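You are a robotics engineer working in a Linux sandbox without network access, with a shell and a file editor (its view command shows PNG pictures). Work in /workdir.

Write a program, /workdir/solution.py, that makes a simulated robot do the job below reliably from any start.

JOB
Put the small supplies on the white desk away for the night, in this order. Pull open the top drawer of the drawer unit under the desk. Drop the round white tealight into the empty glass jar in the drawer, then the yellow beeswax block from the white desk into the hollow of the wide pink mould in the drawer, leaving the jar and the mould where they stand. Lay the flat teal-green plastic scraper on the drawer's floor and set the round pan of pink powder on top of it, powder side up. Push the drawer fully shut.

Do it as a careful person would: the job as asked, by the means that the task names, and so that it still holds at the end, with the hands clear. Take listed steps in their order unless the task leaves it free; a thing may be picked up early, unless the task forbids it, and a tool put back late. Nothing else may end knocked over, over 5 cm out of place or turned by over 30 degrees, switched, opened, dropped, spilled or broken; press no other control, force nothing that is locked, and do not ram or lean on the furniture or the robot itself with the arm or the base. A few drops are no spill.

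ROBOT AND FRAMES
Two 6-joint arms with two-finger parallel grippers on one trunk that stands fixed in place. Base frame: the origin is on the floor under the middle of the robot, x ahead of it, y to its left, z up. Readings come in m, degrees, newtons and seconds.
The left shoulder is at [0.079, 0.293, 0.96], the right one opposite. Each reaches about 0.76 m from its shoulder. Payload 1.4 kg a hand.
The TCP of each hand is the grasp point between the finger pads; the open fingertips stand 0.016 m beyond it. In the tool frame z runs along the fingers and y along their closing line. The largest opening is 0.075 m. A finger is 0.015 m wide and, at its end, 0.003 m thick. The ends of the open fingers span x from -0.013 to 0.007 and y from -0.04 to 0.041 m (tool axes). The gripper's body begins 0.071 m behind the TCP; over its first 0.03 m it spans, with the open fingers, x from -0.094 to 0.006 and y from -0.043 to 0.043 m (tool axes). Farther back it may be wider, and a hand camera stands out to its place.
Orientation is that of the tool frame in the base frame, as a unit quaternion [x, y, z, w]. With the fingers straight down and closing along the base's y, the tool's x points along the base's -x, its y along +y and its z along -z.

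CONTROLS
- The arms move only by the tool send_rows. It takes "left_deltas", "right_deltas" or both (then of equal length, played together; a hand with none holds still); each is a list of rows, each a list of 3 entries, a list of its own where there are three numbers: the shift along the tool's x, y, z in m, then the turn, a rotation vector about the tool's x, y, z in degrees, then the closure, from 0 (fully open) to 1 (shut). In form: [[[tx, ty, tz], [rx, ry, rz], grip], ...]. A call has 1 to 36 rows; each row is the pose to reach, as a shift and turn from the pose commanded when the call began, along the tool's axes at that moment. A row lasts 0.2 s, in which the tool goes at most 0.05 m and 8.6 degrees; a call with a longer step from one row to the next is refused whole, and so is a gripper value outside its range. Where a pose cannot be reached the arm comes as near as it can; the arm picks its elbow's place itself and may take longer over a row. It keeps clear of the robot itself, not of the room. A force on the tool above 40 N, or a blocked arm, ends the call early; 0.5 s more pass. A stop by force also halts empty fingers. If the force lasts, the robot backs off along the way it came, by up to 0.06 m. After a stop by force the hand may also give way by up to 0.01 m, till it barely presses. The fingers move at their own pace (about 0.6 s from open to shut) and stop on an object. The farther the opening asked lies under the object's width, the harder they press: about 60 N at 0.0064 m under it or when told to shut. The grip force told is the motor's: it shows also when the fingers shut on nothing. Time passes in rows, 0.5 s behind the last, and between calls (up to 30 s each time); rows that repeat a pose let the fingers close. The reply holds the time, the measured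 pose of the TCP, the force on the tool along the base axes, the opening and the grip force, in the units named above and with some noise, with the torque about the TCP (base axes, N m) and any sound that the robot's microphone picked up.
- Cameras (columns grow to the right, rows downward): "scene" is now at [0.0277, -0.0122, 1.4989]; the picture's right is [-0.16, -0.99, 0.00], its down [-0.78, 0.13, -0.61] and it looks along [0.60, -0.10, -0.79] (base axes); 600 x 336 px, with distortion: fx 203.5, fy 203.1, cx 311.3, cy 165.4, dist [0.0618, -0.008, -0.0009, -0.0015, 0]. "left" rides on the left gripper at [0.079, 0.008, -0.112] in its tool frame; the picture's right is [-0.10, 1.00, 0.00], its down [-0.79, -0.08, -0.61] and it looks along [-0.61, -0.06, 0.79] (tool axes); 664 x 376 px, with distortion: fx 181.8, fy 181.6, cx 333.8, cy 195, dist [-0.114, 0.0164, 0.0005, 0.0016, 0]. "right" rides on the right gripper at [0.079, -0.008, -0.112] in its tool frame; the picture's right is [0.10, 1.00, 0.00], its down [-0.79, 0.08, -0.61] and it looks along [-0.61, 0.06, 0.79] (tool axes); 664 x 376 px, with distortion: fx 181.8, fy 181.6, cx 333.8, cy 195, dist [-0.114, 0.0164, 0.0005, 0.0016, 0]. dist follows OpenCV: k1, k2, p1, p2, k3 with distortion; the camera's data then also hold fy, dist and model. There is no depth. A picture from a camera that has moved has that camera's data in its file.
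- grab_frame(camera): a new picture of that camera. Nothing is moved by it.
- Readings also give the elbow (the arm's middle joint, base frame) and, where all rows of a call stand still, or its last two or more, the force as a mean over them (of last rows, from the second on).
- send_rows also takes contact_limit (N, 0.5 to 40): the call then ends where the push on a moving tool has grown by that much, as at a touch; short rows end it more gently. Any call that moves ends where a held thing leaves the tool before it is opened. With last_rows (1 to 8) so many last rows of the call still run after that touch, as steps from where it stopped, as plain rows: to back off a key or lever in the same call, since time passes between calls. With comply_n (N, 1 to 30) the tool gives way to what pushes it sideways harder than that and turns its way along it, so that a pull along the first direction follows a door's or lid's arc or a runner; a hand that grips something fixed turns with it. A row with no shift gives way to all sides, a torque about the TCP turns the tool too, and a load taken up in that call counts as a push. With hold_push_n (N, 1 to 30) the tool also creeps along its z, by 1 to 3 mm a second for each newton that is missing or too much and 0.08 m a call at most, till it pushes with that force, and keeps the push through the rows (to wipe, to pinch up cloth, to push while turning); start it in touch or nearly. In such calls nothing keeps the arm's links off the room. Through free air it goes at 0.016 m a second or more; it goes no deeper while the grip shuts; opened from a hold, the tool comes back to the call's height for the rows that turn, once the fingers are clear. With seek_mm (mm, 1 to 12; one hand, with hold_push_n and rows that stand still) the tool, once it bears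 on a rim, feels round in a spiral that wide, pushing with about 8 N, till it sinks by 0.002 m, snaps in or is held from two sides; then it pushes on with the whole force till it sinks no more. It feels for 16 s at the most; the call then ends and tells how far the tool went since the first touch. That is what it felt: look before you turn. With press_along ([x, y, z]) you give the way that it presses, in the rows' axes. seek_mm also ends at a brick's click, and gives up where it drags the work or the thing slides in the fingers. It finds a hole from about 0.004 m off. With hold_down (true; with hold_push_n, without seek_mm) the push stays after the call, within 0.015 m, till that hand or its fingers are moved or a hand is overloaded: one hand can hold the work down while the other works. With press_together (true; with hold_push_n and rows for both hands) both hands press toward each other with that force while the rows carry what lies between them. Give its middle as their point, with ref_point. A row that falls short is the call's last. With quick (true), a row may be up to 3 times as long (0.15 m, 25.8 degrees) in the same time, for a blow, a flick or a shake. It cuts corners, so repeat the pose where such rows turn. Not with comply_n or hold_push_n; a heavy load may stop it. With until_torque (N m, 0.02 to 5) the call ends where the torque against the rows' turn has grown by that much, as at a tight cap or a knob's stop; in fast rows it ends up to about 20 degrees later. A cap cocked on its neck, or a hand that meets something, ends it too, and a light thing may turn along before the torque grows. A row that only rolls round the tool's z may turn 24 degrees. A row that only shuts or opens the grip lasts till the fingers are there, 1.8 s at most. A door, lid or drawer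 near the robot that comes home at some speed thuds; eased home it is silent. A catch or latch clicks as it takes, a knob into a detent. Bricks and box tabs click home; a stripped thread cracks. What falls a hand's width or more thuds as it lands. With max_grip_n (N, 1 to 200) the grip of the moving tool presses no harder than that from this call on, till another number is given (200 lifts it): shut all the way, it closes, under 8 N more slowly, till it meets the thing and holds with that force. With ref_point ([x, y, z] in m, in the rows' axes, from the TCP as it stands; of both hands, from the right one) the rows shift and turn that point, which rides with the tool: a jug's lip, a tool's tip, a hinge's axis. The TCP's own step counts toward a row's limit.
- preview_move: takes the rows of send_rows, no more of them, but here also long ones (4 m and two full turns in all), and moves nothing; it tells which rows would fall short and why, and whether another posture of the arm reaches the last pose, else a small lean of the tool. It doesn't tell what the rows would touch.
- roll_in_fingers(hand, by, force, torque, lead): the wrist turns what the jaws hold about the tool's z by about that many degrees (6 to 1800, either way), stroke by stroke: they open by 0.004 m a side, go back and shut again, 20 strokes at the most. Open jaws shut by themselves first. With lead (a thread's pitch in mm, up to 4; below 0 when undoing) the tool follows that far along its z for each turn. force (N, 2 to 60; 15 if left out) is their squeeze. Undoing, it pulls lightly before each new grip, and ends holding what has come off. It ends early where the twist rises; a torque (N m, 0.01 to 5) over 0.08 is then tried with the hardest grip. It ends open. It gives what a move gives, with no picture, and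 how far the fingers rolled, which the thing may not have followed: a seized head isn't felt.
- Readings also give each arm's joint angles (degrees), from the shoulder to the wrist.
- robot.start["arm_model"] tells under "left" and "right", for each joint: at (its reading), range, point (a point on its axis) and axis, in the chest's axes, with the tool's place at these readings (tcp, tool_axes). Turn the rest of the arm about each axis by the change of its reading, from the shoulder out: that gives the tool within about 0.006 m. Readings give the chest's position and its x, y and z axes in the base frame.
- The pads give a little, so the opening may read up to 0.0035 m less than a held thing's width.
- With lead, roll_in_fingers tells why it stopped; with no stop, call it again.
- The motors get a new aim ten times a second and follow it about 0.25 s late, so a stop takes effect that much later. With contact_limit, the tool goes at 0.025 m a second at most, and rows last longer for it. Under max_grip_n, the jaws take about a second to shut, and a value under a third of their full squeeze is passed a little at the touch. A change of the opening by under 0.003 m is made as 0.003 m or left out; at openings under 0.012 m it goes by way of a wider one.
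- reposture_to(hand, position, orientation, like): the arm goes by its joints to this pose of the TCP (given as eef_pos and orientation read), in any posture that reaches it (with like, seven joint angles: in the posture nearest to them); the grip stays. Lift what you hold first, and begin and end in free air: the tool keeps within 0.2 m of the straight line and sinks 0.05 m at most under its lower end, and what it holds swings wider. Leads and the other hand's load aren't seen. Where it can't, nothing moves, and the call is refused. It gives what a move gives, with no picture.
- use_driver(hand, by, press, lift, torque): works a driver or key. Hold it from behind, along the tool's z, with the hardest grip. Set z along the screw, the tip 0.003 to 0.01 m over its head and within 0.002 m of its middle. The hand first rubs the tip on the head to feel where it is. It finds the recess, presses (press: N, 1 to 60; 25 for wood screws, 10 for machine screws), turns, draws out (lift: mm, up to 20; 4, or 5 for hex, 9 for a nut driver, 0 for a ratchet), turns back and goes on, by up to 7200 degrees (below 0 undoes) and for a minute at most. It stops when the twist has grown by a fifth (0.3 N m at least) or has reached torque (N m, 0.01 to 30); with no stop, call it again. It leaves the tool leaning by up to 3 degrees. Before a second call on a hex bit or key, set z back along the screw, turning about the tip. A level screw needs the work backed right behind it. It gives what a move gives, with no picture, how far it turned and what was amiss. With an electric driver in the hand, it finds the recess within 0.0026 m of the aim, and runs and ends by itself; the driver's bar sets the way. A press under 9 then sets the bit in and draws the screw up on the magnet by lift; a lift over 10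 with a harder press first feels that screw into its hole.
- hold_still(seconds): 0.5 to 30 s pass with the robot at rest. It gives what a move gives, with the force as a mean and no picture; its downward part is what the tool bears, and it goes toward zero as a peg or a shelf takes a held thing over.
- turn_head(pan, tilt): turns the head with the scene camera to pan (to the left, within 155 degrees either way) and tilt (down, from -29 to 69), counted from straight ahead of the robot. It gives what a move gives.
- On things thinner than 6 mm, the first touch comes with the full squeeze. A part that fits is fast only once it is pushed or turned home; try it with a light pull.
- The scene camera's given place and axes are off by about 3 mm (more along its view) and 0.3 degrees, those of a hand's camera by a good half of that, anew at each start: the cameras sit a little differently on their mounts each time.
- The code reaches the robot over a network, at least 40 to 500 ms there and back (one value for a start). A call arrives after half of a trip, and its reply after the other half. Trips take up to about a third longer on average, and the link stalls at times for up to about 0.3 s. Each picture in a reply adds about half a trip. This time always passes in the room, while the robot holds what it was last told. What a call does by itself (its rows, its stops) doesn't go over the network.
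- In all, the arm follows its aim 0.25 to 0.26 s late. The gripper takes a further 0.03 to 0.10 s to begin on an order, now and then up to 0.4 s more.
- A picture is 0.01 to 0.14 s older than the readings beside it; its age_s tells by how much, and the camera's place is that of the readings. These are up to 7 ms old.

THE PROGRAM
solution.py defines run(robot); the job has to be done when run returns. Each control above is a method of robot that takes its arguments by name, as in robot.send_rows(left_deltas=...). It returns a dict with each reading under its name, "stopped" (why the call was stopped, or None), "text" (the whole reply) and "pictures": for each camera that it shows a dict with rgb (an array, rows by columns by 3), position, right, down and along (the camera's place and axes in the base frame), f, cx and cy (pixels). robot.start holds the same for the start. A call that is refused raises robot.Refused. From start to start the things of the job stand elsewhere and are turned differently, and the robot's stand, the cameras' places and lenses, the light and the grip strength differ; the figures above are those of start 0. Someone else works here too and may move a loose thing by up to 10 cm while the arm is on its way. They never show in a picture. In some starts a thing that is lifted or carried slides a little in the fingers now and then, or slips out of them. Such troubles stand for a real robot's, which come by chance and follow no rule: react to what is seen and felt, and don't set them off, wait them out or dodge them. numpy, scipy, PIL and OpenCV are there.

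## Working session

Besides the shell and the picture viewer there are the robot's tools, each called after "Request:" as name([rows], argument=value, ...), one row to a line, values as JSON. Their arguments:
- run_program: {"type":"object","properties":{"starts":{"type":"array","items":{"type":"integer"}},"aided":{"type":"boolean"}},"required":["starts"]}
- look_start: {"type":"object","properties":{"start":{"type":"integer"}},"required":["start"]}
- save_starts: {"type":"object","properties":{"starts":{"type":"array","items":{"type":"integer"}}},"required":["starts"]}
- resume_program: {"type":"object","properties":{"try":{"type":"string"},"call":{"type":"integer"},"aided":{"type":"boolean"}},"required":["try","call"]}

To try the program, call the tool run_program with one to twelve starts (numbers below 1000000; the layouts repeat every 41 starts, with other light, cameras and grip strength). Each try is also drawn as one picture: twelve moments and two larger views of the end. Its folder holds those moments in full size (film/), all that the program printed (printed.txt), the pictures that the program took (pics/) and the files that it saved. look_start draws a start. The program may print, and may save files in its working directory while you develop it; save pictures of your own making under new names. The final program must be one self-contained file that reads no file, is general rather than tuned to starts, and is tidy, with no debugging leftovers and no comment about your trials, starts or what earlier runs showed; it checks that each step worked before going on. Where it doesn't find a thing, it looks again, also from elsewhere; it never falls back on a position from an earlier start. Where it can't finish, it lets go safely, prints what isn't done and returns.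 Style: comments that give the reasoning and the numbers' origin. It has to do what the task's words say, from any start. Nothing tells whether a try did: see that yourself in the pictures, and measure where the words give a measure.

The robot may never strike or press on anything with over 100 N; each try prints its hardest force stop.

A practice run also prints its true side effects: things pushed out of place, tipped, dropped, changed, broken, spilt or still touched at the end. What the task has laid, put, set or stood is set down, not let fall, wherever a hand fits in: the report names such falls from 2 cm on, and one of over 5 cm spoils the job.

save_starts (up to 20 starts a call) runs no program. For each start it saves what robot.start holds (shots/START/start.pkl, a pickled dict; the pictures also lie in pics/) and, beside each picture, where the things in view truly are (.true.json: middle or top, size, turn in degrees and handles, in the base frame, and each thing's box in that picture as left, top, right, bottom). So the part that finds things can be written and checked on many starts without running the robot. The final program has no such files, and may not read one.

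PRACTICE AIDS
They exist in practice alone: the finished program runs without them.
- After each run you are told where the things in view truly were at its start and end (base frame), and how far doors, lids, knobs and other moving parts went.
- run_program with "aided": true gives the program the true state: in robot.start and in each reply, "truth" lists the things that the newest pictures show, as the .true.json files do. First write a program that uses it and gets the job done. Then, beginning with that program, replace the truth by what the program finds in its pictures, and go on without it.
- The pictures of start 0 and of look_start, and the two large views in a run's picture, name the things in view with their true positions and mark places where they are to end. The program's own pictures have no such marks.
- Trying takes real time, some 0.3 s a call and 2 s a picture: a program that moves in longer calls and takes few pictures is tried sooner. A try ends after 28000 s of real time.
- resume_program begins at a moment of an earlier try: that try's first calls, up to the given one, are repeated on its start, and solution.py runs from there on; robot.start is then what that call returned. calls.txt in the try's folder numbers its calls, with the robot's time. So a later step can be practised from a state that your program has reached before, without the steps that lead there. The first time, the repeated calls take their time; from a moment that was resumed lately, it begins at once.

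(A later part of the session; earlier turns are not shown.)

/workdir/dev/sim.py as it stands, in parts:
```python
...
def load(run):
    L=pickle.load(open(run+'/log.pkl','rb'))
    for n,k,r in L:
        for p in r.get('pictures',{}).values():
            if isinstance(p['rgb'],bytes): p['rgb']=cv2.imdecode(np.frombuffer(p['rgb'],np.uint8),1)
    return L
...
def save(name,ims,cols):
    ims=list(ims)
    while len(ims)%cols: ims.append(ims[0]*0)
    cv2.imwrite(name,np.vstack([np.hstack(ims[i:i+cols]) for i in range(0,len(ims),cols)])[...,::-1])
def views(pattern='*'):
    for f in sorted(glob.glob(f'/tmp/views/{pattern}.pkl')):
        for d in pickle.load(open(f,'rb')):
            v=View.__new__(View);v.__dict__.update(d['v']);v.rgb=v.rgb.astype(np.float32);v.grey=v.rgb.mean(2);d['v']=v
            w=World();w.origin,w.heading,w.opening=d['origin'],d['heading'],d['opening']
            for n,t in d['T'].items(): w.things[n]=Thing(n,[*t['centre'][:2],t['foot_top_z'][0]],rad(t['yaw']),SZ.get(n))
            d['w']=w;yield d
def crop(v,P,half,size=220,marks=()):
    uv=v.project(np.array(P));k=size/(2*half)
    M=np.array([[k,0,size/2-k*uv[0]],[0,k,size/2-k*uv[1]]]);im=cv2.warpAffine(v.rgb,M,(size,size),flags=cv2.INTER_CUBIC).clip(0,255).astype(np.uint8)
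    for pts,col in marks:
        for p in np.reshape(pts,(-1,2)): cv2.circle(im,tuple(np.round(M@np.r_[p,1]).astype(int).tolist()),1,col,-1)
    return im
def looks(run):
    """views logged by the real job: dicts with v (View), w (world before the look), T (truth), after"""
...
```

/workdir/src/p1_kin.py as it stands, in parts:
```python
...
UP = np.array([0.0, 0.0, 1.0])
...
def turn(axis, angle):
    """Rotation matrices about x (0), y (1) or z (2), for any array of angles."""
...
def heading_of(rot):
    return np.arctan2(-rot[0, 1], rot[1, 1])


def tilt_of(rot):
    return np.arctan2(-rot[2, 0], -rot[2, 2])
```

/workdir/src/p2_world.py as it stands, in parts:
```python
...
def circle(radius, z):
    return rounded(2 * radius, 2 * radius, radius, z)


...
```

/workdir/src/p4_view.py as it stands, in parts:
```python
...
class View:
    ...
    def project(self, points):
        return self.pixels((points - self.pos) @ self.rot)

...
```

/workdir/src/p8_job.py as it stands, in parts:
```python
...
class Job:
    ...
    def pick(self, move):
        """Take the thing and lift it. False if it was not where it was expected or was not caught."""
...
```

Request:
run_program(starts=[21,22,20,23,25,29,30,31], aided=true)

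```text
start 21: the program ran to its end; ended at 608 s after 327 calls; force stops 1, the hardest at 40 N; side effects: none; picture: runs/025_start21/film.png
truly, at the start (base frame, m): top drawer unit drawer middle [0.84, 0.232, 0.554], slid to 0.0 (shut 0.0, open 0.535); tealight middle [0.665, 0.037, 0.758], turned 52.0 degrees; yellow beeswax block middle [0.74, -0.007, 0.758], turned 137.0 degrees; green plastic wax scraper middle [0.766, 0.254, 0.753], turned -63.0 degrees; pan of pink mica middle [0.652, 0.247, 0.756], turned -41.0 degrees
truly, at the end (base frame, m): top drawer unit drawer middle [0.839, 0.231, 0.554], slid to 0.0009 (shut 0.0, open 0.535); small weighing cup middle [-0.148, 0.735, 0.773], turned -45.0 degrees; tub of wax pellets middle [-0.269, 0.693, 0.785], turned 15.0 degrees
truly, parts that move: top drawer unit drawer slides from 0 (shut) to 535 (open) mm: 0 at the start, 0 to 535 on the way, 0.9 at the end; middle drawer unit drawer slides from 0 (shut) to 535 (open) mm: 0 at the start, 0 to 0 on the way, 0 at the end; back wick peg jaw turns from 0 (shut) to 14 (open) degrees: -0 at the start, -0 to -0 on the way, -0 at the end; middle wick peg jaw turns from 0 (shut) to 14 (open) degrees: -0 at the start, -0 to -0 on the way, -0 at the end; front wick peg jaw turns from 0 (shut) to 14 (open) degrees: -0 at the start, -0 to -0 on the way, -0 at the end; dial turns from 0 (shut) to 355 (open) degrees: 0 at the start, 0 to 0 on the way, 0 at the end; wick case lid turns from 0 (shut) to 125 (open) degrees: -0 at the start, -0 to -0 on the way, -0 at the end; fan rotor turns from 0 (shut) to 360 (open) degrees: 0 at the start, 0 to 0 on the way, 0 at the end

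start 22: the program ran to its end; ended at 419 s after 206 calls; force stops 0; side effects: none; picture: runs/025_start22/film.png
truly, at the start (base frame, m): top drawer unit drawer middle [0.798, -0.204, 0.554], slid to 0.0 (shut 0.0, open 0.535); tealight middle [0.733, 0.04, 0.758], turned 121.0 degrees; yellow beeswax block middle [0.572, -0.238, 0.758], turned 162.0 degrees; green plastic wax scraper middle [0.732, -0.114, 0.753], turned 177.0 degrees; pan of pink mica middle [0.651, -0.041, 0.756], turned 54.0 degrees
truly, at the end (base frame, m): top drawer unit drawer middle [0.419, 0.175, 0.554], slid to 0.535 (shut 0.0, open 0.535); tealight middle [0.463, -0.038, 0.563], turned -12.0 degrees; spare candle jar middle [0.464, -0.047, 0.571], turned 37.0 degrees; yellow beeswax block middle [0.572, -0.238, 0.758], turned 162.0 degrees; flat pink lotus mould middle [0.601, 0.083, 0.555], turned -123.0 degrees; green plastic wax scraper middle [0.732, -0.114, 0.753], turned 177.0 degrees; top drawer unit drawer inside top [0.465, 0.129, 0.537], turned -135.0 degrees; pan of pink mica middle [0.651, -0.041, 0.756], turned 54.0 degrees
truly, parts that move: top drawer unit drawer slides from 0 (shut) to 535 (open) mm: 0 at the start, 0 to 535 on the way, 535 at the end; middle drawer unit drawer slides from 0 (shut) to 535 (open) mm: 0 at the start, 0 to 0 on the way, 0 at the end; middle wick peg jaw turns from 0 (shut) to 14 (open) degrees: -0 at the start, -0 to -0 on the way, -0 at the end; front wick peg jaw turns from 0 (shut) to 14 (open) degrees: -0 at the start, -0 to -0 on the way, -0 at the end; back wick peg jaw turns from 0 (shut) to 14 (open) degrees: -0 at the start, -0 to -0 on the way, -0 at the end; dial turns from 0 (shut)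 to 355 (open) degrees: 0 at the start, 0 to 0 on the way, 0 at the end
Stopped because the tealight is nowhere to be seen. Not done: drop the tealight into the jar; drop the beeswax block into the mould; lay the scraper in the drawer; set the pan on the scraper; push the drawer shut.

start 20: the program ran to its end; ended at 460 s after 245 calls; force stops 0; side effects: none; picture: runs/025_start20/film.png
truly, at the start (base frame, m): top drawer unit drawer middle [0.52, -0.508, 0.554], slid to 0.0 (shut 0.0, open 0.535); tealight middle [0.608, -0.425, 0.758], turned -71.0 degrees; yellow beeswax block middle [0.515, -0.33, 0.758], turned -105.0 degrees; green plastic wax scraper middle [0.544, -0.53, 0.753], turned 103.0 degrees; pan of pink mica middle [0.733, -0.353, 0.756], turned -154.0 degrees; warming plate plug middle [0.342, -0.674, 0.807], turned -180.0 degrees; red glue tape roller middle [0.405, -0.533, 0.758], turned 180.0 degrees; dial middle [0.51, -0.7, 0.798], turned to 0.0 degrees (shut 0.0, open 355.0); kitchen timer middle [0.51, -0.7, 0.767], turned -180.0 degrees
truly, at the end (base frame, m): top drawer unit drawer middle [0.52, -0.508, 0.554], slid to 0.0 (shut 0.0, open 0.535); warming plate plug middle [0.342, -0.674, 0.807], turned -180.0 degrees; red glue tape roller middle [0.405, -0.533, 0.758], turned 180.0 degrees
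truly, parts that move: top drawer unit drawer slides from 0 (shut) to 535 (open) mm: 0 at the start, 0 to 535 on the way, 0 at the end; dial turns from 0 (shut) to 355 (open) degrees: 0 at the start, 0 to 0 on the way, 0 at the end; middle drawer unit drawer slides from 0 (shut) to 535 (open) mm: 0 at the start, 0 to 0 on the way, 0 at the end; back wick peg jaw turns from 0 (shut) to 14 (open) degrees: -0 at the start, -0 to -0 on the way, -0 at the end; middle wick peg jaw turns from 0 (shut) to 14 (open) degrees: -0 at the start, -0 to -0 on the way, -0 at the end; front wick peg jaw turns from 0 (shut) to 14 (open) degrees: -0 at the start, -0 to -0 on the way, -0 at the end; wick case lid turns from 0 (shut) to 125 (open) degrees: -0 at the start, -0 to -0 on the way, -0 at the end

start 23: the program ran to its end; ended at 434 s after 218 calls; force stops 0; side effects: none; picture: runs/025_start23/film.png
truly, at the start (base frame, m): top drawer unit drawer middle [0.53, 0.558, 0.554], slid to 0.0 (shut 0.0, open 0.535); tealight middle [0.483, 0.364, 0.758], turned -126.0 degrees; yellow beeswax block middle [0.649, 0.337, 0.758], turned 47.0 degrees; green plastic wax scraper middle [0.503, 0.469, 0.753], turned 51.0 degrees; pan of pink mica middle [0.332, 0.361, 0.756], turned -61.0 degrees
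truly, at the end (base frame, m): top drawer unit drawer middle [0.53, 0.558, 0.554], slid to 0.0 (shut 0.0, open 0.535); warming plate middle [-0.113, 0.738, 0.804], turned 2.0 degrees; warming plate cord middle [0.39, 0.649, 0.757]
truly, parts that move: top drawer unit drawer slides from 0 (shut) to 535 (open) mm: 0 at the start, 0 to 535 on the way, 0 at the end; fan rotor turns from 0 (shut) to 360 (open) degrees: 0 at the start, 0 to 0 on the way, 0 at the end; middle drawer unit drawer slides from 0 (shut) to 535 (open) mm: 0 at the start, 0 to 0 on the way, 0 at the end; back wick peg jaw turns from 0 (shut) to 14 (open) degrees: -0 at the start, -0 to -0 on the way, -0 at the end; middle wick peg jaw turns from 0 (shut) to 14 (open) degrees: -0 at the start, -0 to -0 on the way, -0 at the end; front wick peg jaw turns from 0 (shut) to 14 (open) degrees: -0 at the start, -0 to -0 on the way, -0 at the end; dial turns from 0 (shut) to 355 (open) degrees: 0 at the start, 0 to 0 on the way, 0 at the end

start 25: the program ran to its end; ended at 473 s after 258 calls; force stops 2, the hardest at 44 N; side effects: none; picture: runs/025_start25/film.png
truly, at the start (base frame, m): top drawer unit drawer middle [0.43, 0.508, 0.554], slid to 0.0 (shut 0.0, open 0.535); tealight middle [0.464, 0.447, 0.758], turned 6.0 degrees; yellow beeswax block middle [0.532, 0.257, 0.758], turned 33.0 degrees; green plastic wax scraper middle [0.386, 0.461, 0.753], turned -61.0 degrees; pan of pink mica middle [0.289, 0.419, 0.756], turned 180.0 degrees; warming plate cord middle [0.29, 0.599, 0.757]; fan button middle [0.009, 0.704, 0.779], slid to -0.0 (shut 0.0, open 0.002); blue hand fan middle [0.003, 0.725, 0.768], turned 16.0 degrees; fan rotor middle [-0.011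, 0.773, 0.768], turned to 0.0 degrees (shut 0.0, open 360.0); dial middle [0.44, 0.7, 0.798], turned to 0.0 degrees (shut 0.0, open 355.0); kitchen timer middle [0.44, 0.7, 0.767], turned 0.0 degrees; wick case lid middle [0.255, 0.868, 0.785], turned to -0.0 degrees (shut 0.0, open 125.0); cream wick case middle [0.257, 0.865, 0.765], turned -13.0 degrees; warming plate middle [-0.213, 0.688, 0.804], turned 2.0 degrees
truly, at the end (base frame, m): top drawer unit drawer middle [0.43, 0.507, 0.554], slid to 0.0011 (shut 0.0, open 0.535); tealight middle [0.392, 0.548, 0.553], turned -99.0 degrees; spare candle jar middle [0.388, 0.548, 0.571], turned 172.0 degrees; flat pink lotus mould middle [0.419, 0.722, 0.555], turned -6.0 degrees; green plastic wax scraper middle [0.503, 0.575, 0.541], turned 149.0 degrees; pan of pink mica middle [0.498, 0.576, 0.55], turned 74.0 degrees; blue hand fan middle [0.003, 0.725, 0.768], turned 16.0 degrees; warming plate cord middle [0.29, 0.599, 0.757]; fan rotor middle [-0.011, 0.773, 0.768], turned to 0.0 degrees (shut 0.0, open 360.0); warming plate middle [-0.213, 0.688, 0.804], turned 2.0 degrees
truly, parts that move: top drawer unit drawer slides from 0 (shut) to 535 (open) mm: 0 at the start, 0 to 535 on the way, 1.1 at the end; fan button slides from 0 (shut) to 2 (open) mm: -0 at the start, -0 to -0 on the way, -0 at the end; fan rotor turns from 0 (shut) to 360 (open) degrees: 0 at the start, 0 to 0 on the way, 0 at the end; dial turns from 0 (shut) to 355 (open) degrees: 0 at the start, 0 to 0 on the way, 0 at the end; wick case lid turns from 0 (shut) to 125 (open) degrees: -0 at the start, -0 to -0 on the way, -0 at the end; middle drawer unit drawer slides from 0 (shut) to 535 (open) mm: 0 at the start, 0 to 0 on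 the way, 0 at the end; back wick peg jaw turns from 0 (shut) to 14 (open) degrees: -0 at the start, -0 to -0 on the way, -0 at the end; middle wick peg jaw turns from 0 (shut) to 14 (open) degrees: -0 at the start, -0 to -0 on the way, -0 at the end

start 29: the program ran to its end; ended at 396 s after 227 calls; force stops 0; side effects: none; picture: runs/025_start29/film.png
truly, at the start (base frame, m): top drawer unit drawer middle [0.48, 0.608, 0.554], slid to 0.0 (shut 0.0, open 0.535); tealight middle [0.58, 0.542, 0.758], turned -175.0 degrees; yellow beeswax block middle [0.592, 0.43, 0.758], turned -25.0 degrees; green plastic wax scraper middle [0.412, 0.632, 0.753], turned 7.0 degrees; pan of pink mica middle [0.265, 0.558, 0.756], turned -78.0 degrees
truly, at the end (base frame, m): top drawer unit drawer middle [0.48, 0.608, 0.554], slid to 0.0 (shut 0.0, open 0.535); blue hand fan middle [0.053, 0.825, 0.768], turned 16.0 degrees; warming plate middle [-0.163, 0.788, 0.804], turned 2.0 degrees; warming plate cord middle [0.34, 0.699, 0.757]
truly, parts that move: top drawer unit drawer slides from 0 (shut) to 535 (open) mm: 0 at the start, 0 to 535 on the way, 0 at the end; fan rotor turns from 0 (shut) to 360 (open) degrees: 0 at the start, 0 to 0 on the way, 0 at the end; middle drawer unit drawer slides from 0 (shut) to 535 (open) mm: 0 at the start, 0 to 0 on the way, 0 at the end; back wick peg jaw turns from 0 (shut) to 14 (open) degrees: -0 at the start, -0 to -0 on the way, -0 at the end; middle wick peg jaw turns from 0 (shut) to 14 (open) degrees: -0 at the start, -0 to -0 on the way, -0 at the end; front wick peg jaw turns from 0 (shut) to 14 (open) degrees: -0 at the start, -0 to -0 on the way, -0 at the end; dial turns from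 0 (shut) to 355 (open) degrees: 0 at the start, 0 to 0 on the way, 0 at the end; wick case lid turns from 0 (shut) to 125 (open) degrees: -0 at the start, -0 to -0 on the way, -0 at the end

start 30: the program ran to its end; ended at 412 s after 201 calls; force stops 0; side effects: none; picture: runs/025_start30/film.png
truly, at the start (base frame, m): top drawer unit drawer middle [0.769, 0.161, 0.554], slid to 0.0 (shut 0.0, open 0.535); tealight middle [0.478, 0.235, 0.758], turned -63.0 degrees; yellow beeswax block middle [0.585, 0.176, 0.758], turned -62.0 degrees; green plastic wax scraper middle [0.557, 0.38, 0.753], turned -28.0 degrees; pan of pink mica middle [0.436, 0.348, 0.756], turned -174.0 degrees; red glue tape roller middle [0.677, 0.185, 0.758], turned -45.0 degrees; warming plate cord middle [0.735, 0.325, 0.757]
truly, at the end (base frame, m): top drawer unit drawer middle [0.769, 0.161, 0.554], slid to 0.0003 (shut 0.0, open 0.535); tealight middle [0.95, 0.259, 0.553], turned -28.0 degrees; spare candle jar middle [0.957, 0.261, 0.571], turned 14.0 degrees; yellow beeswax block middle [0.752, 0.206, 0.56], turned -151.0 degrees; flat pink lotus mould middle [0.75, 0.204, 0.555], turned -37.0 degrees; green plastic wax scraper middle [0.799, 0.328, 0.541], turned -16.0 degrees; pan of pink mica middle [0.802, 0.328, 0.55], turned 156.0 degrees
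truly, parts that move: top drawer unit drawer slides from 0 (shut) to 535 (open) mm: 0 at the start, 0 to 535 on the way, 0.3 at the end; middle drawer unit drawer slides from 0 (shut) to 535 (open) mm: 0 at the start, 0 to 0 on the way, 0 at the end; back wick peg jaw turns from 0 (shut) to 14 (open) degrees: -0 at the start, -0 to -0 on the way, -0 at the end; middle wick peg jaw turns from 0 (shut) to 14 (open) degrees: -0 at the start, -0 to -0 on the way, -0 at the end; front wick peg jaw turns from 0 (shut) to 14 (open) degrees: -0 at the start, -0 to -0 on the way, -0 at the end; dial turns from 0 (shut) to 355 (open) degrees: 0 at the start, 0 to 0 on the way, 0 at the end; fan rotor turns from 0 (shut) to 360 (open) degrees: 0 at the start, 0 to 0 on the way, 0 at the end; wick case lid turns from 0 (shut) to 125 (open) degrees: -0 at the start, -0 to -0 on the way, -0 at the end

start 31: the program ran to its end; ended at 434 s after 235 calls; force stops 0; side effects: none; picture: runs/025_start31/film.png
truly, at the start (base frame, m): top drawer unit drawer middle [0.84, 0.162, 0.554], slid to 0.0 (shut 0.0, open 0.535); tealight middle [0.576, 0.192, 0.758], turned -114.0 degrees; yellow beeswax block middle [0.481, 0.174, 0.758], turned -33.0 degrees; green plastic wax scraper middle [0.586, 0.333, 0.753], turned -145.0 degrees; pan of pink mica middle [0.463, 0.384, 0.756], turned -19.0 degrees; red glue tape roller middle [0.755, 0.179, 0.758], turned -45.0 degrees
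truly, at the end (base frame, m): top drawer unit drawer middle [0.84, 0.162, 0.554], slid to 0.0 (shut 0.0, open 0.535)
truly, parts that move: top drawer unit drawer slides from 0 (shut) to 535 (open) mm: 0 at the start, 0 to 535 on the way, 0 at the end; middle drawer unit drawer slides from 0 (shut) to 535 (open) mm: 0 at the start, 0 to 0 on the way, 0 at the end; back wick peg jaw turns from 0 (shut) to 14 (open) degrees: -0 at the start, -0 to -0 on the way, -0 at the end; middle wick peg jaw turns from 0 (shut) to 14 (open) degrees: -0 at the start, -0 to -0 on the way, -0 at the end; front wick peg jaw turns from 0 (shut) to 14 (open) degrees: -0 at the start, -0 to -0 on the way, -0 at the end; dial turns from 0 (shut) to 355 (open) degrees: 0 at the start, 0 to 0 on the way, 0 at the end; fan rotor turns from 0 (shut) to 360 (open) degrees: 0 at the start, 0 to 0 on the way, 0 at the end
```

```bash
cd /workdir && python3 dev/judge.py 025; grep -v '^  #' runs/025_start22/trace.txt | cut -c1-200 | head -80
```

```text
025_start20 hd90 t0 tea 1 z0.544 t0|blk 2 z0.552 t0|scr z0.537|pan 1 z0.544 t0 |mv j1 m0 r0 |dr 0.0000 F15 moves 4 drags 0 slips 0 J [-0.33  0.08] M [-0.45 -0.01] 
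025_start21 hd-135 t0 tea 3 z0.544 t0|blk 7 z0.552 t0|scr z0.537|pan 1 z0.544 t0 |mv j1 m1 r1 |dr 0.0009 F23 moves 4 drags 3 slips 0 J [-0.43  0.06] M [-0.46 -0.07] 
025_start22 hd135 t413 tea 9 z0.537 t90|blk 411 z0.750 t0|scr z0.750|pan 109 z0.750 t0 |mv j0 m0 r0 |dr 0.5350 F21 moves 1 drags 0 slips 0 J [-0.46  0.13] M [-0.47 -0.06] Stopped because the tealight is nowhere to be seen. Not done: drop the
025_start23 hd-90 t0 tea 3 z0.544 t0|blk 2 z0.552 t0|scr z0.537|pan 1 z0.544 t0 |mv j1 m0 r0 |dr 0.0000 F14 moves 4 drags 0 slips 0 J [-0.4   0.09] M [-0.31 -0.06] 
025_start25 hd-90 t471 tea 4 z0.544 t0|blk 4 z0.552 t0|scr z0.537|pan 5 z0.544 t0 |mv j0 m0 r0 |dr 0.0011 F15 moves 6 drags 0 slips 0 J [-0.32 -0.04] M [-0.49 -0.01] 
025_start29 hd-90 t0 tea 1 z0.544 t0|blk 0 z0.552 t0|scr z0.537|pan 1 z0.544 t0 |mv j0 m0 r0 |dr 0.0000 F18 moves 4 drags 0 slips 0 J [-0.43  0.1 ] M [-0.45 -0.09] 
025_start30 hd-135 t0 tea 7 z0.544 t180|blk 3 z0.552 t0|scr z0.537|pan 3 z0.544 t0 |mv j0 m0 r0 |dr 0.0003 F19 moves 4 drags 0 slips 0 J [-0.48  0.06] M [-0.29 -0.04] 
025_start31 hd-135 t432 tea 4 z0.544 t180|blk 1 z0.552 t0|scr z0.537|pan 5 z0.544 t0 |mv j1 m0 r0 |dr 0.0000 F23 moves 4 drags 0 slips 0 J [-0.24  0.06] M [-0.45  0.02] 
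L10 head tea[-5,7] blo[-2,5] scr[-1,7] pan[-3,7] rol  0.7s
desk [ 0.5954 -0.0045  0.    ] 135.03271840087342 ['tealight', 'block', 'scraper', 'pan', 'roller']
slide left [ 0.5966 -0.0058  0.569 ] [ 0.6127 -0.612  -0.5   ] 0.535
held 0.0118 [ 0.0064 -0.0064  0.0015] [-0.      0.0006 -0.0009]
opening 0.535 0.5381542982121982 2 0.0118
drift -0.005638056153457445
L37 head jar[0,7] mou[-3,7] tea[-3,5] blo[-2,3] scr[-2,4] pan[-2,5] rol peg  0.7s
L41 l mou[-3,7] rol peg sh[-2  7 -2] 0.9s
L45 l jar[0,7] mou[-3,7] rol peg sh[-1  7 -2] 0.2s
move tealight left [ 65.  65. 345. 270.] [ 0.4642 -0.0403  0.603 ] True
L50 l tea[1,3] pan[-5,6] rol peg sh[-4  7 -2] 0.2s
L53 l tea[-1,4] pan[-3,5] rol peg sh[-4  5 -2] 0.2s
grip 0.0369 0.038 [-0.0014  0.0009 -0.0017]
L63 l jar[0,7] rol peg sh[-1  2  0] 0.2s
L66 l jar[0,8] rol peg sh[-3 -1  0] 0.3s
L69 l jar[0,8] rol peg sh[-3 -1  0] 0.2s
release 0.0369 [ 0.     -0.0006  0.0008]
L80 l jar[0,8] rol peg sh[-2  0  1] 0.7s
in jar 0.2860514
L85 r jar[-5,6] mou[-3,7] rol peg sh[14  2  1] 0.7s
in jar 0.06426129
L89 r jar[-5,6] mou[-3,7] rol peg sh[12  5  1] 0.7s
in jar 0.11026558
L93 r jar[-5,7] mou[-3,7] rol peg sh[13  4  1] 0.9s
in jar 0.08576065
L97 r jar[-5,7] mou[-3,7] rol peg sh[12  5  1] 0.9s
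L100 head jar[5,7] mou[-2,8] blo[-1,3] scr[0,5] pan[-2,5] rol peg  1.9s
L104 l mou[-2,4] rol peg sh[-2  8 -1] 2.1s
L108 l jar[5,7] mou[-2,4] rol peg sh[1 6 0] 1.1s
L112 l jar[5,7] rol peg sh[ 4 10 -2] 1.0s
L116 l rol peg sh[ 4 10 -2] 1.7s
L120 l jar[5,7] mou[-2,4] rol peg sh[ 3  9 -3] 0.6s
L124 l jar[5,7] mou[-2,4] rol peg sh[ 3  6 -2] 0.8s
L127 head jar[1,9] mou[-3,10] blo[-4,7] scr[-1,8] pan[-3,7] rol peg  1.5s
L131 r scr[-1,8] pan[-3,7] rol peg sh[ 0  2 -3] 1.2s
L136 r jar[1,9] mou[-3,10] blo[-1,6] scr[-1,8] pan[-3,7] rol peg sh[-5  7  2] 1.2s
L141 l pan[-3,7] rol peg sh[-1  7  0] 0.3s
L146 r scr[-1,8] pan[-3,7] rol peg sh[-5  3 -1] 1.1s
L150 r mou[-3,10] blo[-2,6] scr[-1,8] pan[-3,7] rol peg sh[-4  3  1] 2.2s
L153 head jar[5,8] mou[-2,8] blo[-1,4] scr[-2,5] pan[-2,6] rol peg  1.5s
L157 l mou[-2,8] rol peg sh[-1  8 -3] 2.2s
L161 l jar[5,8] mou[-2,8] rol peg sh[ 1  8 -2] 1.0s
L165 l jar[5,8] rol peg sh[ 4 12 -1] 1.0s
L169 l mou[-2,8] rol peg sh[ 0  8 -5] 1.7s
L173 l jar[5,8] mou[-2,8] rol peg sh[ 2 11 -4] 0.7s
L177 l jar[5,8] mou[-2,8] rol peg sh[ 2  8 -2] 0.8s
L180 head jar[1,9] mou[-3,10] blo[-1,6] scr[-1,8] pan[-3,7] rol peg  1.6s
L185 r scr[-1,8] pan[-3,7] rol peg sh[-3  3 -3] 1.3s
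L189 r blo[-1,6] pan[-3,7] rol peg sh[-4  4 -1] 1.7s
L194 l rol peg sh[ 1  4 -1] 0.4s
L199 r scr[-1,8] pan[-3,7] rol peg sh[-5  3 -2] 1.3s
L203 r mou[-3,10] scr[-1,8] pan[-3,7] rol peg sh[-3  3 -2] 2.1s
```

```bash
cd /workdir && grep -v '^  #' runs/025_start21/trace.txt | grep -v '^L' | cut -c1-160; grep -h '!!' runs/025_start25/trace.txt | cut -c1-200; cat /tmp/w11.py; cat dev/tr.py
```

```text
desk [0.6473 0.0335 0.    ] -134.76507916179148 ['tealight', 'block', 'scraper', 'pan', 'roller']
slide left [0.6205 0.0612 0.569 ] [ 0.8349 -0.2461 -0.4924] 0.23777777777777778
held 0.0117 [-0.0011 -0.0011 -0.0015] [0.0017 0.0005 0.0026]
opening 0.2133982389241674 0.2133982389241674 0 0.0117
drift 0.0003749596184573229
slide right [ 0.4981 -0.1164  0.5693] [ 0.5284  0.7793 -0.3368] 0.535
held 0.0115 [0.0011 0.0011 0.0015] [-0.0002 -0.     -0.0013]
opening 0.535 0.5323428666109615 2 0.0115
drift 0.0004493898779501814
move tealight right [55. 55. 30. 15.] [ 0.6139 -0.081   0.603 ] True
grip 0.0368 0.038 [-0.0008  0.0009  0.0001]
release 0.0368 [0.0008 0.001  0.0007]
in jar 0.83485204
drag block right [ 0.7323 -0.0201  0.7789] [ 0.7106  0.5626 -0.4226] [-0.085   0.1472  0.    ]
borne [-0.001  -0.001   0.0003]
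move block left [ 50.     50.    318.203 330.   ] [0.5441 0.0252 0.569 ] True
grip 0.0292 0.03 [0.0004 0.0004 0.0009]
release 0.0292 [ 0.0012 -0.0006 -0.0004]
in mould 1013 1882
drag scraper left [0.7534 0.262  0.7691] [ 0.7537 -0.5033 -0.4226] [-0.1915  0.1607  0.    ]
!! 176 stopped in row 2 (left hand): the arm was blocked; the commanded pose is now the measured one ['stopped in row 2 (left hand): the arm was blocked; the co
!! 178 stopped in row 12 (left hand): the force on the tool passed its limit at 40 N (the readings are from after the stop); the commanded pose is now the measu
borne [-0.0099  0.0035 -0.0003]
drag scraper left [0.6144 0.3921 0.7738] [ 0.5655  0.0956 -0.8192] [-0.25  0.    0.  ]
borne [-0.0028  0.     -0.0015]
move scraper left [ 20.      20.     286.8259 345.    ] [ 0.4355 -0.0522  0.537 ] True
borne [-0.0039  0.0005 -0.0027]
grip 0.049 0.05 [-0.0019  0.0021 -0.0032]
borne [-0.0061  0.0031 -0.0009]
release 0.049 [-0.0061  0.0031 -0.0009]
move pan left [ 35.  35.   0. 315.] [ 0.4341 -0.0426  0.544 ] True
borne [-0.0042  0.0007  0.0003]
grip 0.0488 0.05 [-0.0044  0.0002  0.0003]
release 0.0485 [0.0008 0.     0.0004]
on scraper 0.00350228147008211
slide right [ 0.2716 -0.3448  0.5693] [ 0.5284  0.7793 -0.3368] 0.2377777777777778
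held 0.0113 [-0.    -0.     0.003] [ 0.0006 -0.0008 -0.0015]
opening 0.2515233210067007 0.2515233210067007 0 0.0113
drift 0.0012582570334005408
slide left [ 0.4434 -0.1174  0.569 ] [ 0.8349 -0.2461 -0.4924] 0.0
held 0.0117 [-0.     -0.     -0.0015] [0.0023 0.0021 0.0017]
!! 320  ['heard: click']
opening 0.0 0.0063997425336556335 2 0.0117
drift 0.003514472893095052
!! 248 stopped in row 3 (right hand): the force on the tool passed its limit at 44 N (the readings are from after the stop); the commanded pose is now the measured one ['heard: click', 'stopped in row
!! 250 stopped in row 3 (right hand): the force on the tool passed its limit at 41 N (the readings are from after the stop); the commanded pose is now the measured one ['stopped in row 3 (right hand):
exec(open('/workdir/dev/sim.py').read())
ims=[]
for arg in sys.argv[1:]:
    run,ids=arg.split(':');ids=[int(x) for x in ids.split(',')]
    for d in looks(run):
        if d['i'] in ids:
            v=d['v'];im=v.rgb.astype(np.uint8).copy()
            cs,_=cv2.findContours(v.hidden,cv2.RETR_LIST,cv2.CHAIN_APPROX_NONE);cv2.drawContours(im,cs,-1,(0,255,255),1)
            im=cv2.resize(im[40:340,130:530],None,fx=1,fy=1);cv2.putText(im,'%s %d %s'%(run[9:],d['i'],','.join(n[:3] for n in d['seen'])),(5,16),0,.55,(255,255,0),2);ims.append(im)
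save('/tmp/a.png',ims,3)
# python3 dev/tr.py run name first last : trace lines with the true place of a thing
exec(open('/workdir/dev/sim.py').read())
run,name,a,b=sys.argv[1],sys.argv[2],int(sys.argv[3]),int(sys.argv[4])
L=pickle.load(open(f'runs/{run}/log.pkl','rb'));full={v:k for k,v in NAMES.items()}[name];on=False
for l in open(f'runs/{run}/trace.txt'):
    if l.startswith('  #'):
        i=int(l.split()[0][1:]);on=a<=i<=b
        t=[t for t in L[i][2].get('truth') or [] if t['name']==full]
        if on: print(l.rstrip()[:100].replace(', ',','),'|',(t[0]['centre'],t[0]['yaw'],t[0]['tilt']) if t else '')
    elif on: print(l.rstrip()[:120])
```

```bash
cd /workdir && cat dev/sim.py; cat > /tmp/w13.py <<'E'
exec(open('/workdir/dev/sim.py').read())
import os,re
for f in sorted(glob.glob('/workdir/runs/0*/log.pkl')):
    run=os.path.dirname(f)
    if int(os.path.basename(run)[:3])<int(sys.argv[1]): continue
    try: tr=open(run+'/trace.txt').read().split('\n')
    except: continue
    mv=None;i=0;rel=None
    for l in tr:
        if l.startswith('  #'): i=int(l.split()[0][1:])
        if l.startswith('move'): mv=l
        if l.startswith('release') and mv and 'tealight' in mv and 'True' in mv: rel=i;break
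    if rel is None: continue
    L=pickle.load(open(f,'rb'))
    def T(j,n):
        t=[t for t in L[j][2].get('truth') or [] if t['name']==n]
        return t[0] if t else None
    def lastT(j,n):
        while j>0 and not T(j,n): j-=1
        return T(j,n),j
    t,j=lastT(rel,'tealight');jar,_=lastT(rel,'spare candle jar')
    if not t or not jar: continue
    fin=None
    for k in range(rel+2,min(rel+25,len(L))):
        fin=T(k,'tealight') or fin
    hand=mv.split()[2]
    r=L[rel][2];rot=Rotation.from_quat(r[hand+'_orientation']).as_matrix();h=heading_of(rot)
    d=(np.array(t['centre'])-jar['centre'])@turn(2,h)
    print(os.path.basename(run),mv.split('[')[1].split(']')[0],'dj',rel-j,'off',np.round(1000*d).astype(int),'tilt',t['tilt'],'->',fin and (fin['tilt'],fin['centre'][2]))
E
python3 /tmp/w13.py 12
```

```text
import sys,pickle,json,glob,time
exec(''.join(open(f).read() for f in sorted(glob.glob('/workdir/src/p*.py'))))
np.set_printoptions(precision=3,suppress=True,linewidth=200)
NAMES={'tealight':'tealight','yellow beeswax block':'block','green plastic wax scraper':'scraper','pan of pink mica':'pan','red glue tape roller':'roller','spare candle jar':'jar','flat pink lotus mould':'mould'}
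SZ={'roller':(.08,.038,.016,.012),'pegs':(.09,.09,.015,.002)}
class Fake:
    def __init__(s,n): s.start=pickle.load(open(f'/workdir/shots/{n}/start.pkl','rb'))
def truth(s):
    th={}
    for c in ['scene','left','right']:
        for t in json.load(open(f'/workdir/shots/{s}/pics/000_{c}.true.json'))['things']: th[t['name']]=t
    return th
def fill(w,T):
    dr=T['top drawer unit drawer'];w.heading=np.arctan2(dr['axis'][1],dr['axis'][0]);w.opening=dr['now']
    w.origin=np.array(dr['handles'][0])-w.axes[:,0]*dr['now'];w.origin[2]=0
    for k,n in NAMES.items():
        if k in T: w.things[n]=Thing(n,[*T[k]['centre'][:2],T[k]['foot_top_z'][0]],rad(T[k]['yaw']),SZ.get(n))
def setup(s):
    w=World();fill(w,truth(s));r=Fake(s);A=[Arm(r,h,w) for h in SIDE];A[0].other,A[1].other=A[1],A[0]
    for a in A: a.q=parked(a.hand)
    return w,A
def load(run):
    L=pickle.load(open(run+'/log.pkl','rb'))
    for n,k,r in L:
        for p in r.get('pictures',{}).values():
            if isinstance(p['rgb'],bytes): p['rgb']=cv2.imdecode(np.frombuffer(p['rgb'],np.uint8),1)
    return L
def replay(run):
    """yield (index, camera, view, world(truth), arms, truthdict) for each picture of a run"""
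    L=load(run);class_=type('R',(),{'start':L[0][2]});w=World();A=[Arm(class_,h,w) for h in SIDE];A[0].other,A[1].other=A[1],A[0];T={}
    for i,(n,k,r) in enumerate(L):
        for t in r.get('truth') or []:
            d=T.get('top drawer unit drawer')
            if t['name']=='yellow beeswax block' and d and np.cross(d['axis'],np.subtract(t['centre'],d['centre']))[2]<-0.9: continue
            T[t['name']]=t
        if 'top drawer unit drawer' in T: fill(w,T)
        if 'left_eef_pos' in r:
            for a in A: a.note(r)
        if n=='grab_frame':
            c=k['camera'];p=r['pictures'][c]
            if c=='scene': v=View(p);v.hide_robot(A)
            else: v=hand_view(A[c=='right'],p)
            yield i,c,v,w,A,T
def plan_img(v,centre,half,res,yaw=0):
    g=np.arange(-half,half,res);y,x=np.meshgrid(-g,-g);P=np.array(centre)+np.stack([x,y,0*x],-1)@turn(2,yaw).T
    uv=v.project(P).astype(np.float32);return cv2.remap(v.rgb,uv[...,0],uv[...,1],cv2.INTER_CUBIC).clip(0,255).astype(np.uint8)
def save(name,ims,cols):
    ims=list(ims)
    while len(ims)%cols: ims.append(ims[0]*0)
    cv2.imwrite(name,np.vstack([np.hstack(ims[i:i+cols]) for i in range(0,len(ims),cols)])[...,::-1])
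def views(pattern='*'):
    for f in sorted(glob.glob(f'/tmp/views/{pattern}.pkl')):
        for d in pickle.load(open(f,'rb')):
            v=View.__new__(View);v.__dict__.update(d['v']);v.rgb=v.rgb.astype(np.float32);v.grey=v.rgb.mean(2);d['v']=v
            w=World();w.origin,w.heading,w.opening=d['origin'],d['heading'],d['opening']
            for n,t in d['T'].items(): w.things[n]=Thing(n,[*t['centre'][:2],t['foot_top_z'][0]],rad(t['yaw']),SZ.get(n))
            d['w']=w;yield d
def crop(v,P,half,size=220,marks=()):
    uv=v.project(np.array(P));k=size/(2*half)
    M=np.array([[k,0,size/2-k*uv[0]],[0,k,size/2-k*uv[1]]]);im=cv2.warpAffine(v.rgb,M,(size,size),flags=cv2.INTER_CUBIC).clip(0,255).astype(np.uint8)
    for pts,col in marks:
        for p in np.reshape(pts,(-1,2)): cv2.circle(im,tuple(np.round(M@np.r_[p,1]).astype(int).tolist()),1,col,-1)
    return im
def looks(run):
    """views logged by the real job: dicts with v (View), w (world before the look), T (truth), after"""
    L=pickle.load(open(f'/workdir/runs/{run}/log.pkl','rb'))
    for d in pickle.load(open(f'/workdir/runs/{run}/views.pkl','rb')):
        v=View.__new__(View);v.__dict__.update(d['v']);v.hidden=cv2.imdecode(np.frombuffer(v.hidden,np.uint8),0)
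        v.rgb=cv2.imdecode(np.frombuffer(L[d['i']][2]['pictures'][d['cam']]['rgb'],np.uint8),1).astype(np.float32);v.grey=v.rgb.mean(2);d['v']=v
        for key,src in(('w','before'),('w2','after')):
            w=World();w.origin,w.heading,w.opening=d['origin'],d['heading'],d['opening']
            for n,t in d[src].items(): w.things[n]=Thing.__new__(Thing);w.things[n].__dict__.update(t)
            d[key]=w
        d['run']=run;yield d
def plot(Y,X=None,title='',size=(300,200),lim=None):
    Y=np.array(Y,float).reshape(len(Y),-1);X=np.arange(len(Y)) if X is None else np.array(X,float)
    im=np.full((size[1],size[0],3),255,np.uint8);m=lim or max(np.abs(Y).max(),1e-6)*1.05
    px=10+(X-X.min())/max(np.ptp(X),1e-9)*(size[0]-20);py=size[1]/2*(1-Y/m)
    cv2.line(im,(0,size[1]//2),(size[0],size[1]//2),(190,190,190));cv2.rectangle(im,(0,0),size,(120,120,120))
    for k in range(Y.shape[1]):
        c=[(220,0,0),(0,160,0),(0,0,230),(0,0,0),(200,0,200),(0,180,180)][k];P=np.int32(np.c_[px,py[:,k]]);cv2.polylines(im,[P],False,c,1,cv2.LINE_AA)
        for p in P: cv2.circle(im,tuple(p.tolist()),2,c,-1)
    cv2.putText(im,'%s +-%.2g'%(title,m),(3,13),0,.42,(0,0,0),1);return im
012_start7 10. 10.  0.  0. dj 0 off [ 6 -3 35] tilt 1 -> (0, 0.553)
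012_start8 30. 30. 15.  0. dj 0 off [ 2  1 42] tilt 1 -> (0, 0.553)
013_start0 40. 40. 30.  0. dj 0 off [-6  1 41] tilt 0 -> (0, 0.553)
013_start22  65.  65. 345. 255. dj 0 off [-16   0  46] tilt 0 -> (180, 0.553)
013_start3 35. 35. 30.  0. dj 0 off [-2 -3 42] tilt 0 -> (0, 0.553)
014_start1  50.  60.   0. 315. dj 0 off [-7  0 42] tilt 10 -> (0, 0.553)
014_start11 10. 10.  0.  0. dj 0 off [ 3 -1 36] tilt 0 -> (0, 0.553)
014_start2 50. 55. 45. 30. dj 0 off [-6 -1 43] tilt 5 -> (0, 0.553)
014_start22  65.  65. 345. 255. dj 0 off [-15  -1  44] tilt 0 -> (0, 0.553)
014_start3 35. 35. 30.  0. dj 0 off [-2 -1 42] tilt 0 -> (0, 0.553)
014_start4 50. 50. 90.  0. dj 0 off [-3 -1 36] tilt 1 -> (0, 0.553)
014_start5 20. 20.  0.  0. dj 0 off [ 5 -3 37] tilt 2 -> (0, 0.553)
014_start6 45. 45. 30.  0. dj 0 off [-3 -1 46] tilt 0 -> (0, 0.553)
016_start10 60. 60. 45.  0. dj 0 off [-13   0  43] tilt 0 -> (0, 0.553)
016_start11 10. 10.  0.  0. dj 0 off [ 1 -2 41] tilt 0 -> (0, 0.553)
016_start12 65. 65. 45. 45. dj 0 off [16 -4 42] tilt 1 -> (90, 0.563)
016_start17  50.  50.  60. 300. dj 0 off [-6 -1 41] tilt 0 -> (0, 0.553)
016_start21 55. 55. 30.  0. dj 0 off [-8  2 39] tilt 1 -> (0, 0.553)
016_start22  65.  65. 345. 270. dj 0 off [-14   3  43] tilt 3 -> (0, 0.553)
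016_start3 35. 35. 30.  0. dj 0 off [-3 -1 38] tilt 0 -> (0, 0.553)
016_start9 0. 0. 0. 0. dj 0 off [ 1  1 37] tilt 0 -> (0, 0.553)
021_start0 45. 45. 45. 15. dj 0 off [-5  1 46] tilt 1 -> (0, 0.553)
021_start14 20. 20.  0. 15. dj 0 off [ 4  0 42] tilt 0 -> (0, 0.553)
021_start16  45.  45.  30. 330. dj 0 off [-1 -2 40] tilt 1 -> (0, 0.553)
021_start21 55. 55. 30. 15. dj 0 off [-9  0 43] tilt 0 -> (0, 0.553)
021_start4 45. 45. 75.  0. dj 0 off [-1 -3 47] tilt 1 -> (0, 0.553)
021_start7  20.  20. 330.   0. dj 0 off [ 4 -3 39] tilt 0 -> (0, 0.553)
024_start0 45. 45. 45. 15. dj 0 off [-7  0 43] tilt 1 -> (0, 0.553)
024_start13  5.  5. 15.  0. dj 0 off [ 3  0 35] tilt 1 -> (0, 0.553)
024_start15  40.  40.  45. 315. dj 0 off [-3  3 44] tilt 0 -> (0, 0.553)
024_start18  35.  35.  15. 345. dj 0 off [ 1 -3 40] tilt 0 -> (0, 0.553)
024_start19  45.  45. 330. 330. dj 0 off [-4 -4 43] tilt 1 -> (0, 0.553)
024_start21 55. 55. 30. 15. dj 0 off [-8  3 48] tilt 1 -> (0, 0.553)
024_start22  65.  65. 345. 270. dj 0 off [-17   0  46] tilt 1 -> (180, 0.553)
024_start3 40. 40. 45.  0. dj 0 off [-2 -1 41] tilt 1 -> (0, 0.553)
025_start20  30.  30. 345.  30. dj 0 off [-1 -1 38] tilt 1 -> (0, 0.553)
025_start21 55. 55. 30. 15. dj 0 off [-9 -1 44] tilt 1 -> (0, 0.553)
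025_start22  65.  65. 345. 270. dj 0 off [-13   1  44] tilt 0 -> (90, 0.563)
025_start23  35.  35.   0. 345. dj 0 off [-1 -2 41] tilt 0 -> (0, 0.553)
025_start25  15.  15.  15. 315. dj 0 off [178 402 188] tilt 1 -> (0, 0.759)
025_start29  30.  30.  45. 345. dj 0 off [-1  0 38] tilt 0 -> (0, 0.553)
025_start30 50. 50. 45. 30. dj 0 off [-9  0 44] tilt 1 -> (180, 0.553)
025_start31  65.  65.  45. 315. dj 0 off [-13   2  46] tilt 1 -> (180, 0.553)
```

```bash
cd /workdir && cat > /tmp/w14.py <<'E'
exec(open('/workdir/dev/sim.py').read())
import os
ims=[]
for f in sorted(glob.glob('/workdir/runs/02[45]*/views.pkl')):
    run=os.path.basename(os.path.dirname(f));last=None;pick=None
    for d in looks(run):
        if d['load'] and d['load']['name']=='tealight': last=d
        elif last is None: pick=d
        elif 'jar' in last['seen']: break
        else: last=None
    d=last;pos,rot=d['pose'];R=turn(2,heading_of(rot));T=d['T']
    est=pos+rot@d['load']['middle'];true=np.array(T['tealight']['centre'])
    ej=d['w2'].things['jar'].pos+.034*UP-T['jar']['centre']
    p2,r2=pick['pose'];R2=turn(2,heading_of(r2));ep=pick['w2'].things['tealight'].pos+.0085*UP-pick['T']['tealight']['centre']
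    m=lambda v:np.round(1000*v).astype(int)
    print(run,'tilt %d'%np.degrees(tilt_of(rot)),'mid',m(d['load']['middle']),'e_load',m((est-true)@R),'e_jar',m(ej@R),'diff',m((est-true-ej)@R),'e_pick',m(ep@R2))
    v=d['v'];ring=est+np.vstack([circle(.019,-.0085),circle(.019,.0085)])
    im=crop(v,est,60,300,[(v.project(ring),(0,255,0))]);cv2.putText(im,'%s %d'%(run[9:],np.degrees(tilt_of(rot))),(5,16),0,.55,(255,255,0),2);ims.append(im)
save('/tmp/a.png',ims,4)
E
python3 /tmp/w14.py
```

```text
024_start0 tilt 44 mid [ 7  0 12] e_load [13 -2 -2] e_jar [ 6 -2  0] diff [ 7  0 -2] e_pick [4 0 0]
024_start13 tilt 4 mid [ 2  0 12] e_load [3 4 5] e_jar [4 4 0] diff [-1  0  5] e_pick [2 2 0]
024_start15 tilt 40 mid [ 2  0 12] e_load [ 6  2 -1] e_jar [5 3 0] diff [ 1 -1 -1] e_pick [13 -3  0]
024_start18 tilt 34 mid [ 6  0 13] e_load [ 6 -2 -1] e_jar [ 6 -3  0] diff [ 0  1 -1] e_pick [ 2 -1  0]
024_start19 tilt 44 mid [ 4  0 12] e_load [ 4  3 -1] e_jar [0 1 0] diff [ 4  1 -1] e_pick [0 1 0]
024_start21 tilt 53 mid [ 1  0 11] e_load [ 8  0 -3] e_jar [0 0 0] diff [ 8  0 -3] e_pick [0 2 0]
024_start22 tilt 64 mid [-1  0 11] e_load [ 9 -1  0] e_jar [-7 -2  0] diff [16  1  0] e_pick [2 1 0]
024_start3 tilt 39 mid [ 5  0 13] e_load [ 5 -1 -2] e_jar [ 2 -2  0] diff [ 2  1 -2] e_pick [ 0 -3  0]
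025_start20 tilt 30 mid [ 5  0 13] e_load [-5  2  1] e_jar [-5  1  0] diff [0 1 1] e_pick [-4 -2  0]
025_start21 tilt 54 mid [ 5  0 12] e_load [ 9 -1 -3] e_jar [-1  0  0] diff [11 -1 -3] e_pick [1 2 0]
025_start22 tilt 64 mid [ 3  0 12] e_load [ 4  1 -1] e_jar [-8  0  0] diff [12  1 -1] e_pick [-2  4  0]
025_start23 tilt 35 mid [ 3  0 12] e_load [ 3 -1  1] e_jar [ 3 -3  0] diff [0 1 1] e_pick [-1 -3  0]
025_start25 tilt 14 mid [ 3  0 14] e_load [-4 -9 -3] e_jar [-4 -6  0] diff [ 0 -3 -3] e_pick [-6  7  0]
025_start29 tilt 29 mid [ 6  0 15] e_load [-2  1  0] e_jar [-2  2  0] diff [ 0 -2  0] e_pick [-1  5  0]
025_start30 tilt 49 mid [ 6  0 13] e_load [13 -4 -5] e_jar [ 5 -3  0] diff [ 8 -1 -5] e_pick [1 0 0]
025_start31 tilt 65 mid [ 3  0 12] e_load [14  9 -3] e_jar [2 8 0] diff [12  1 -3] e_pick [13 -4  0]
```

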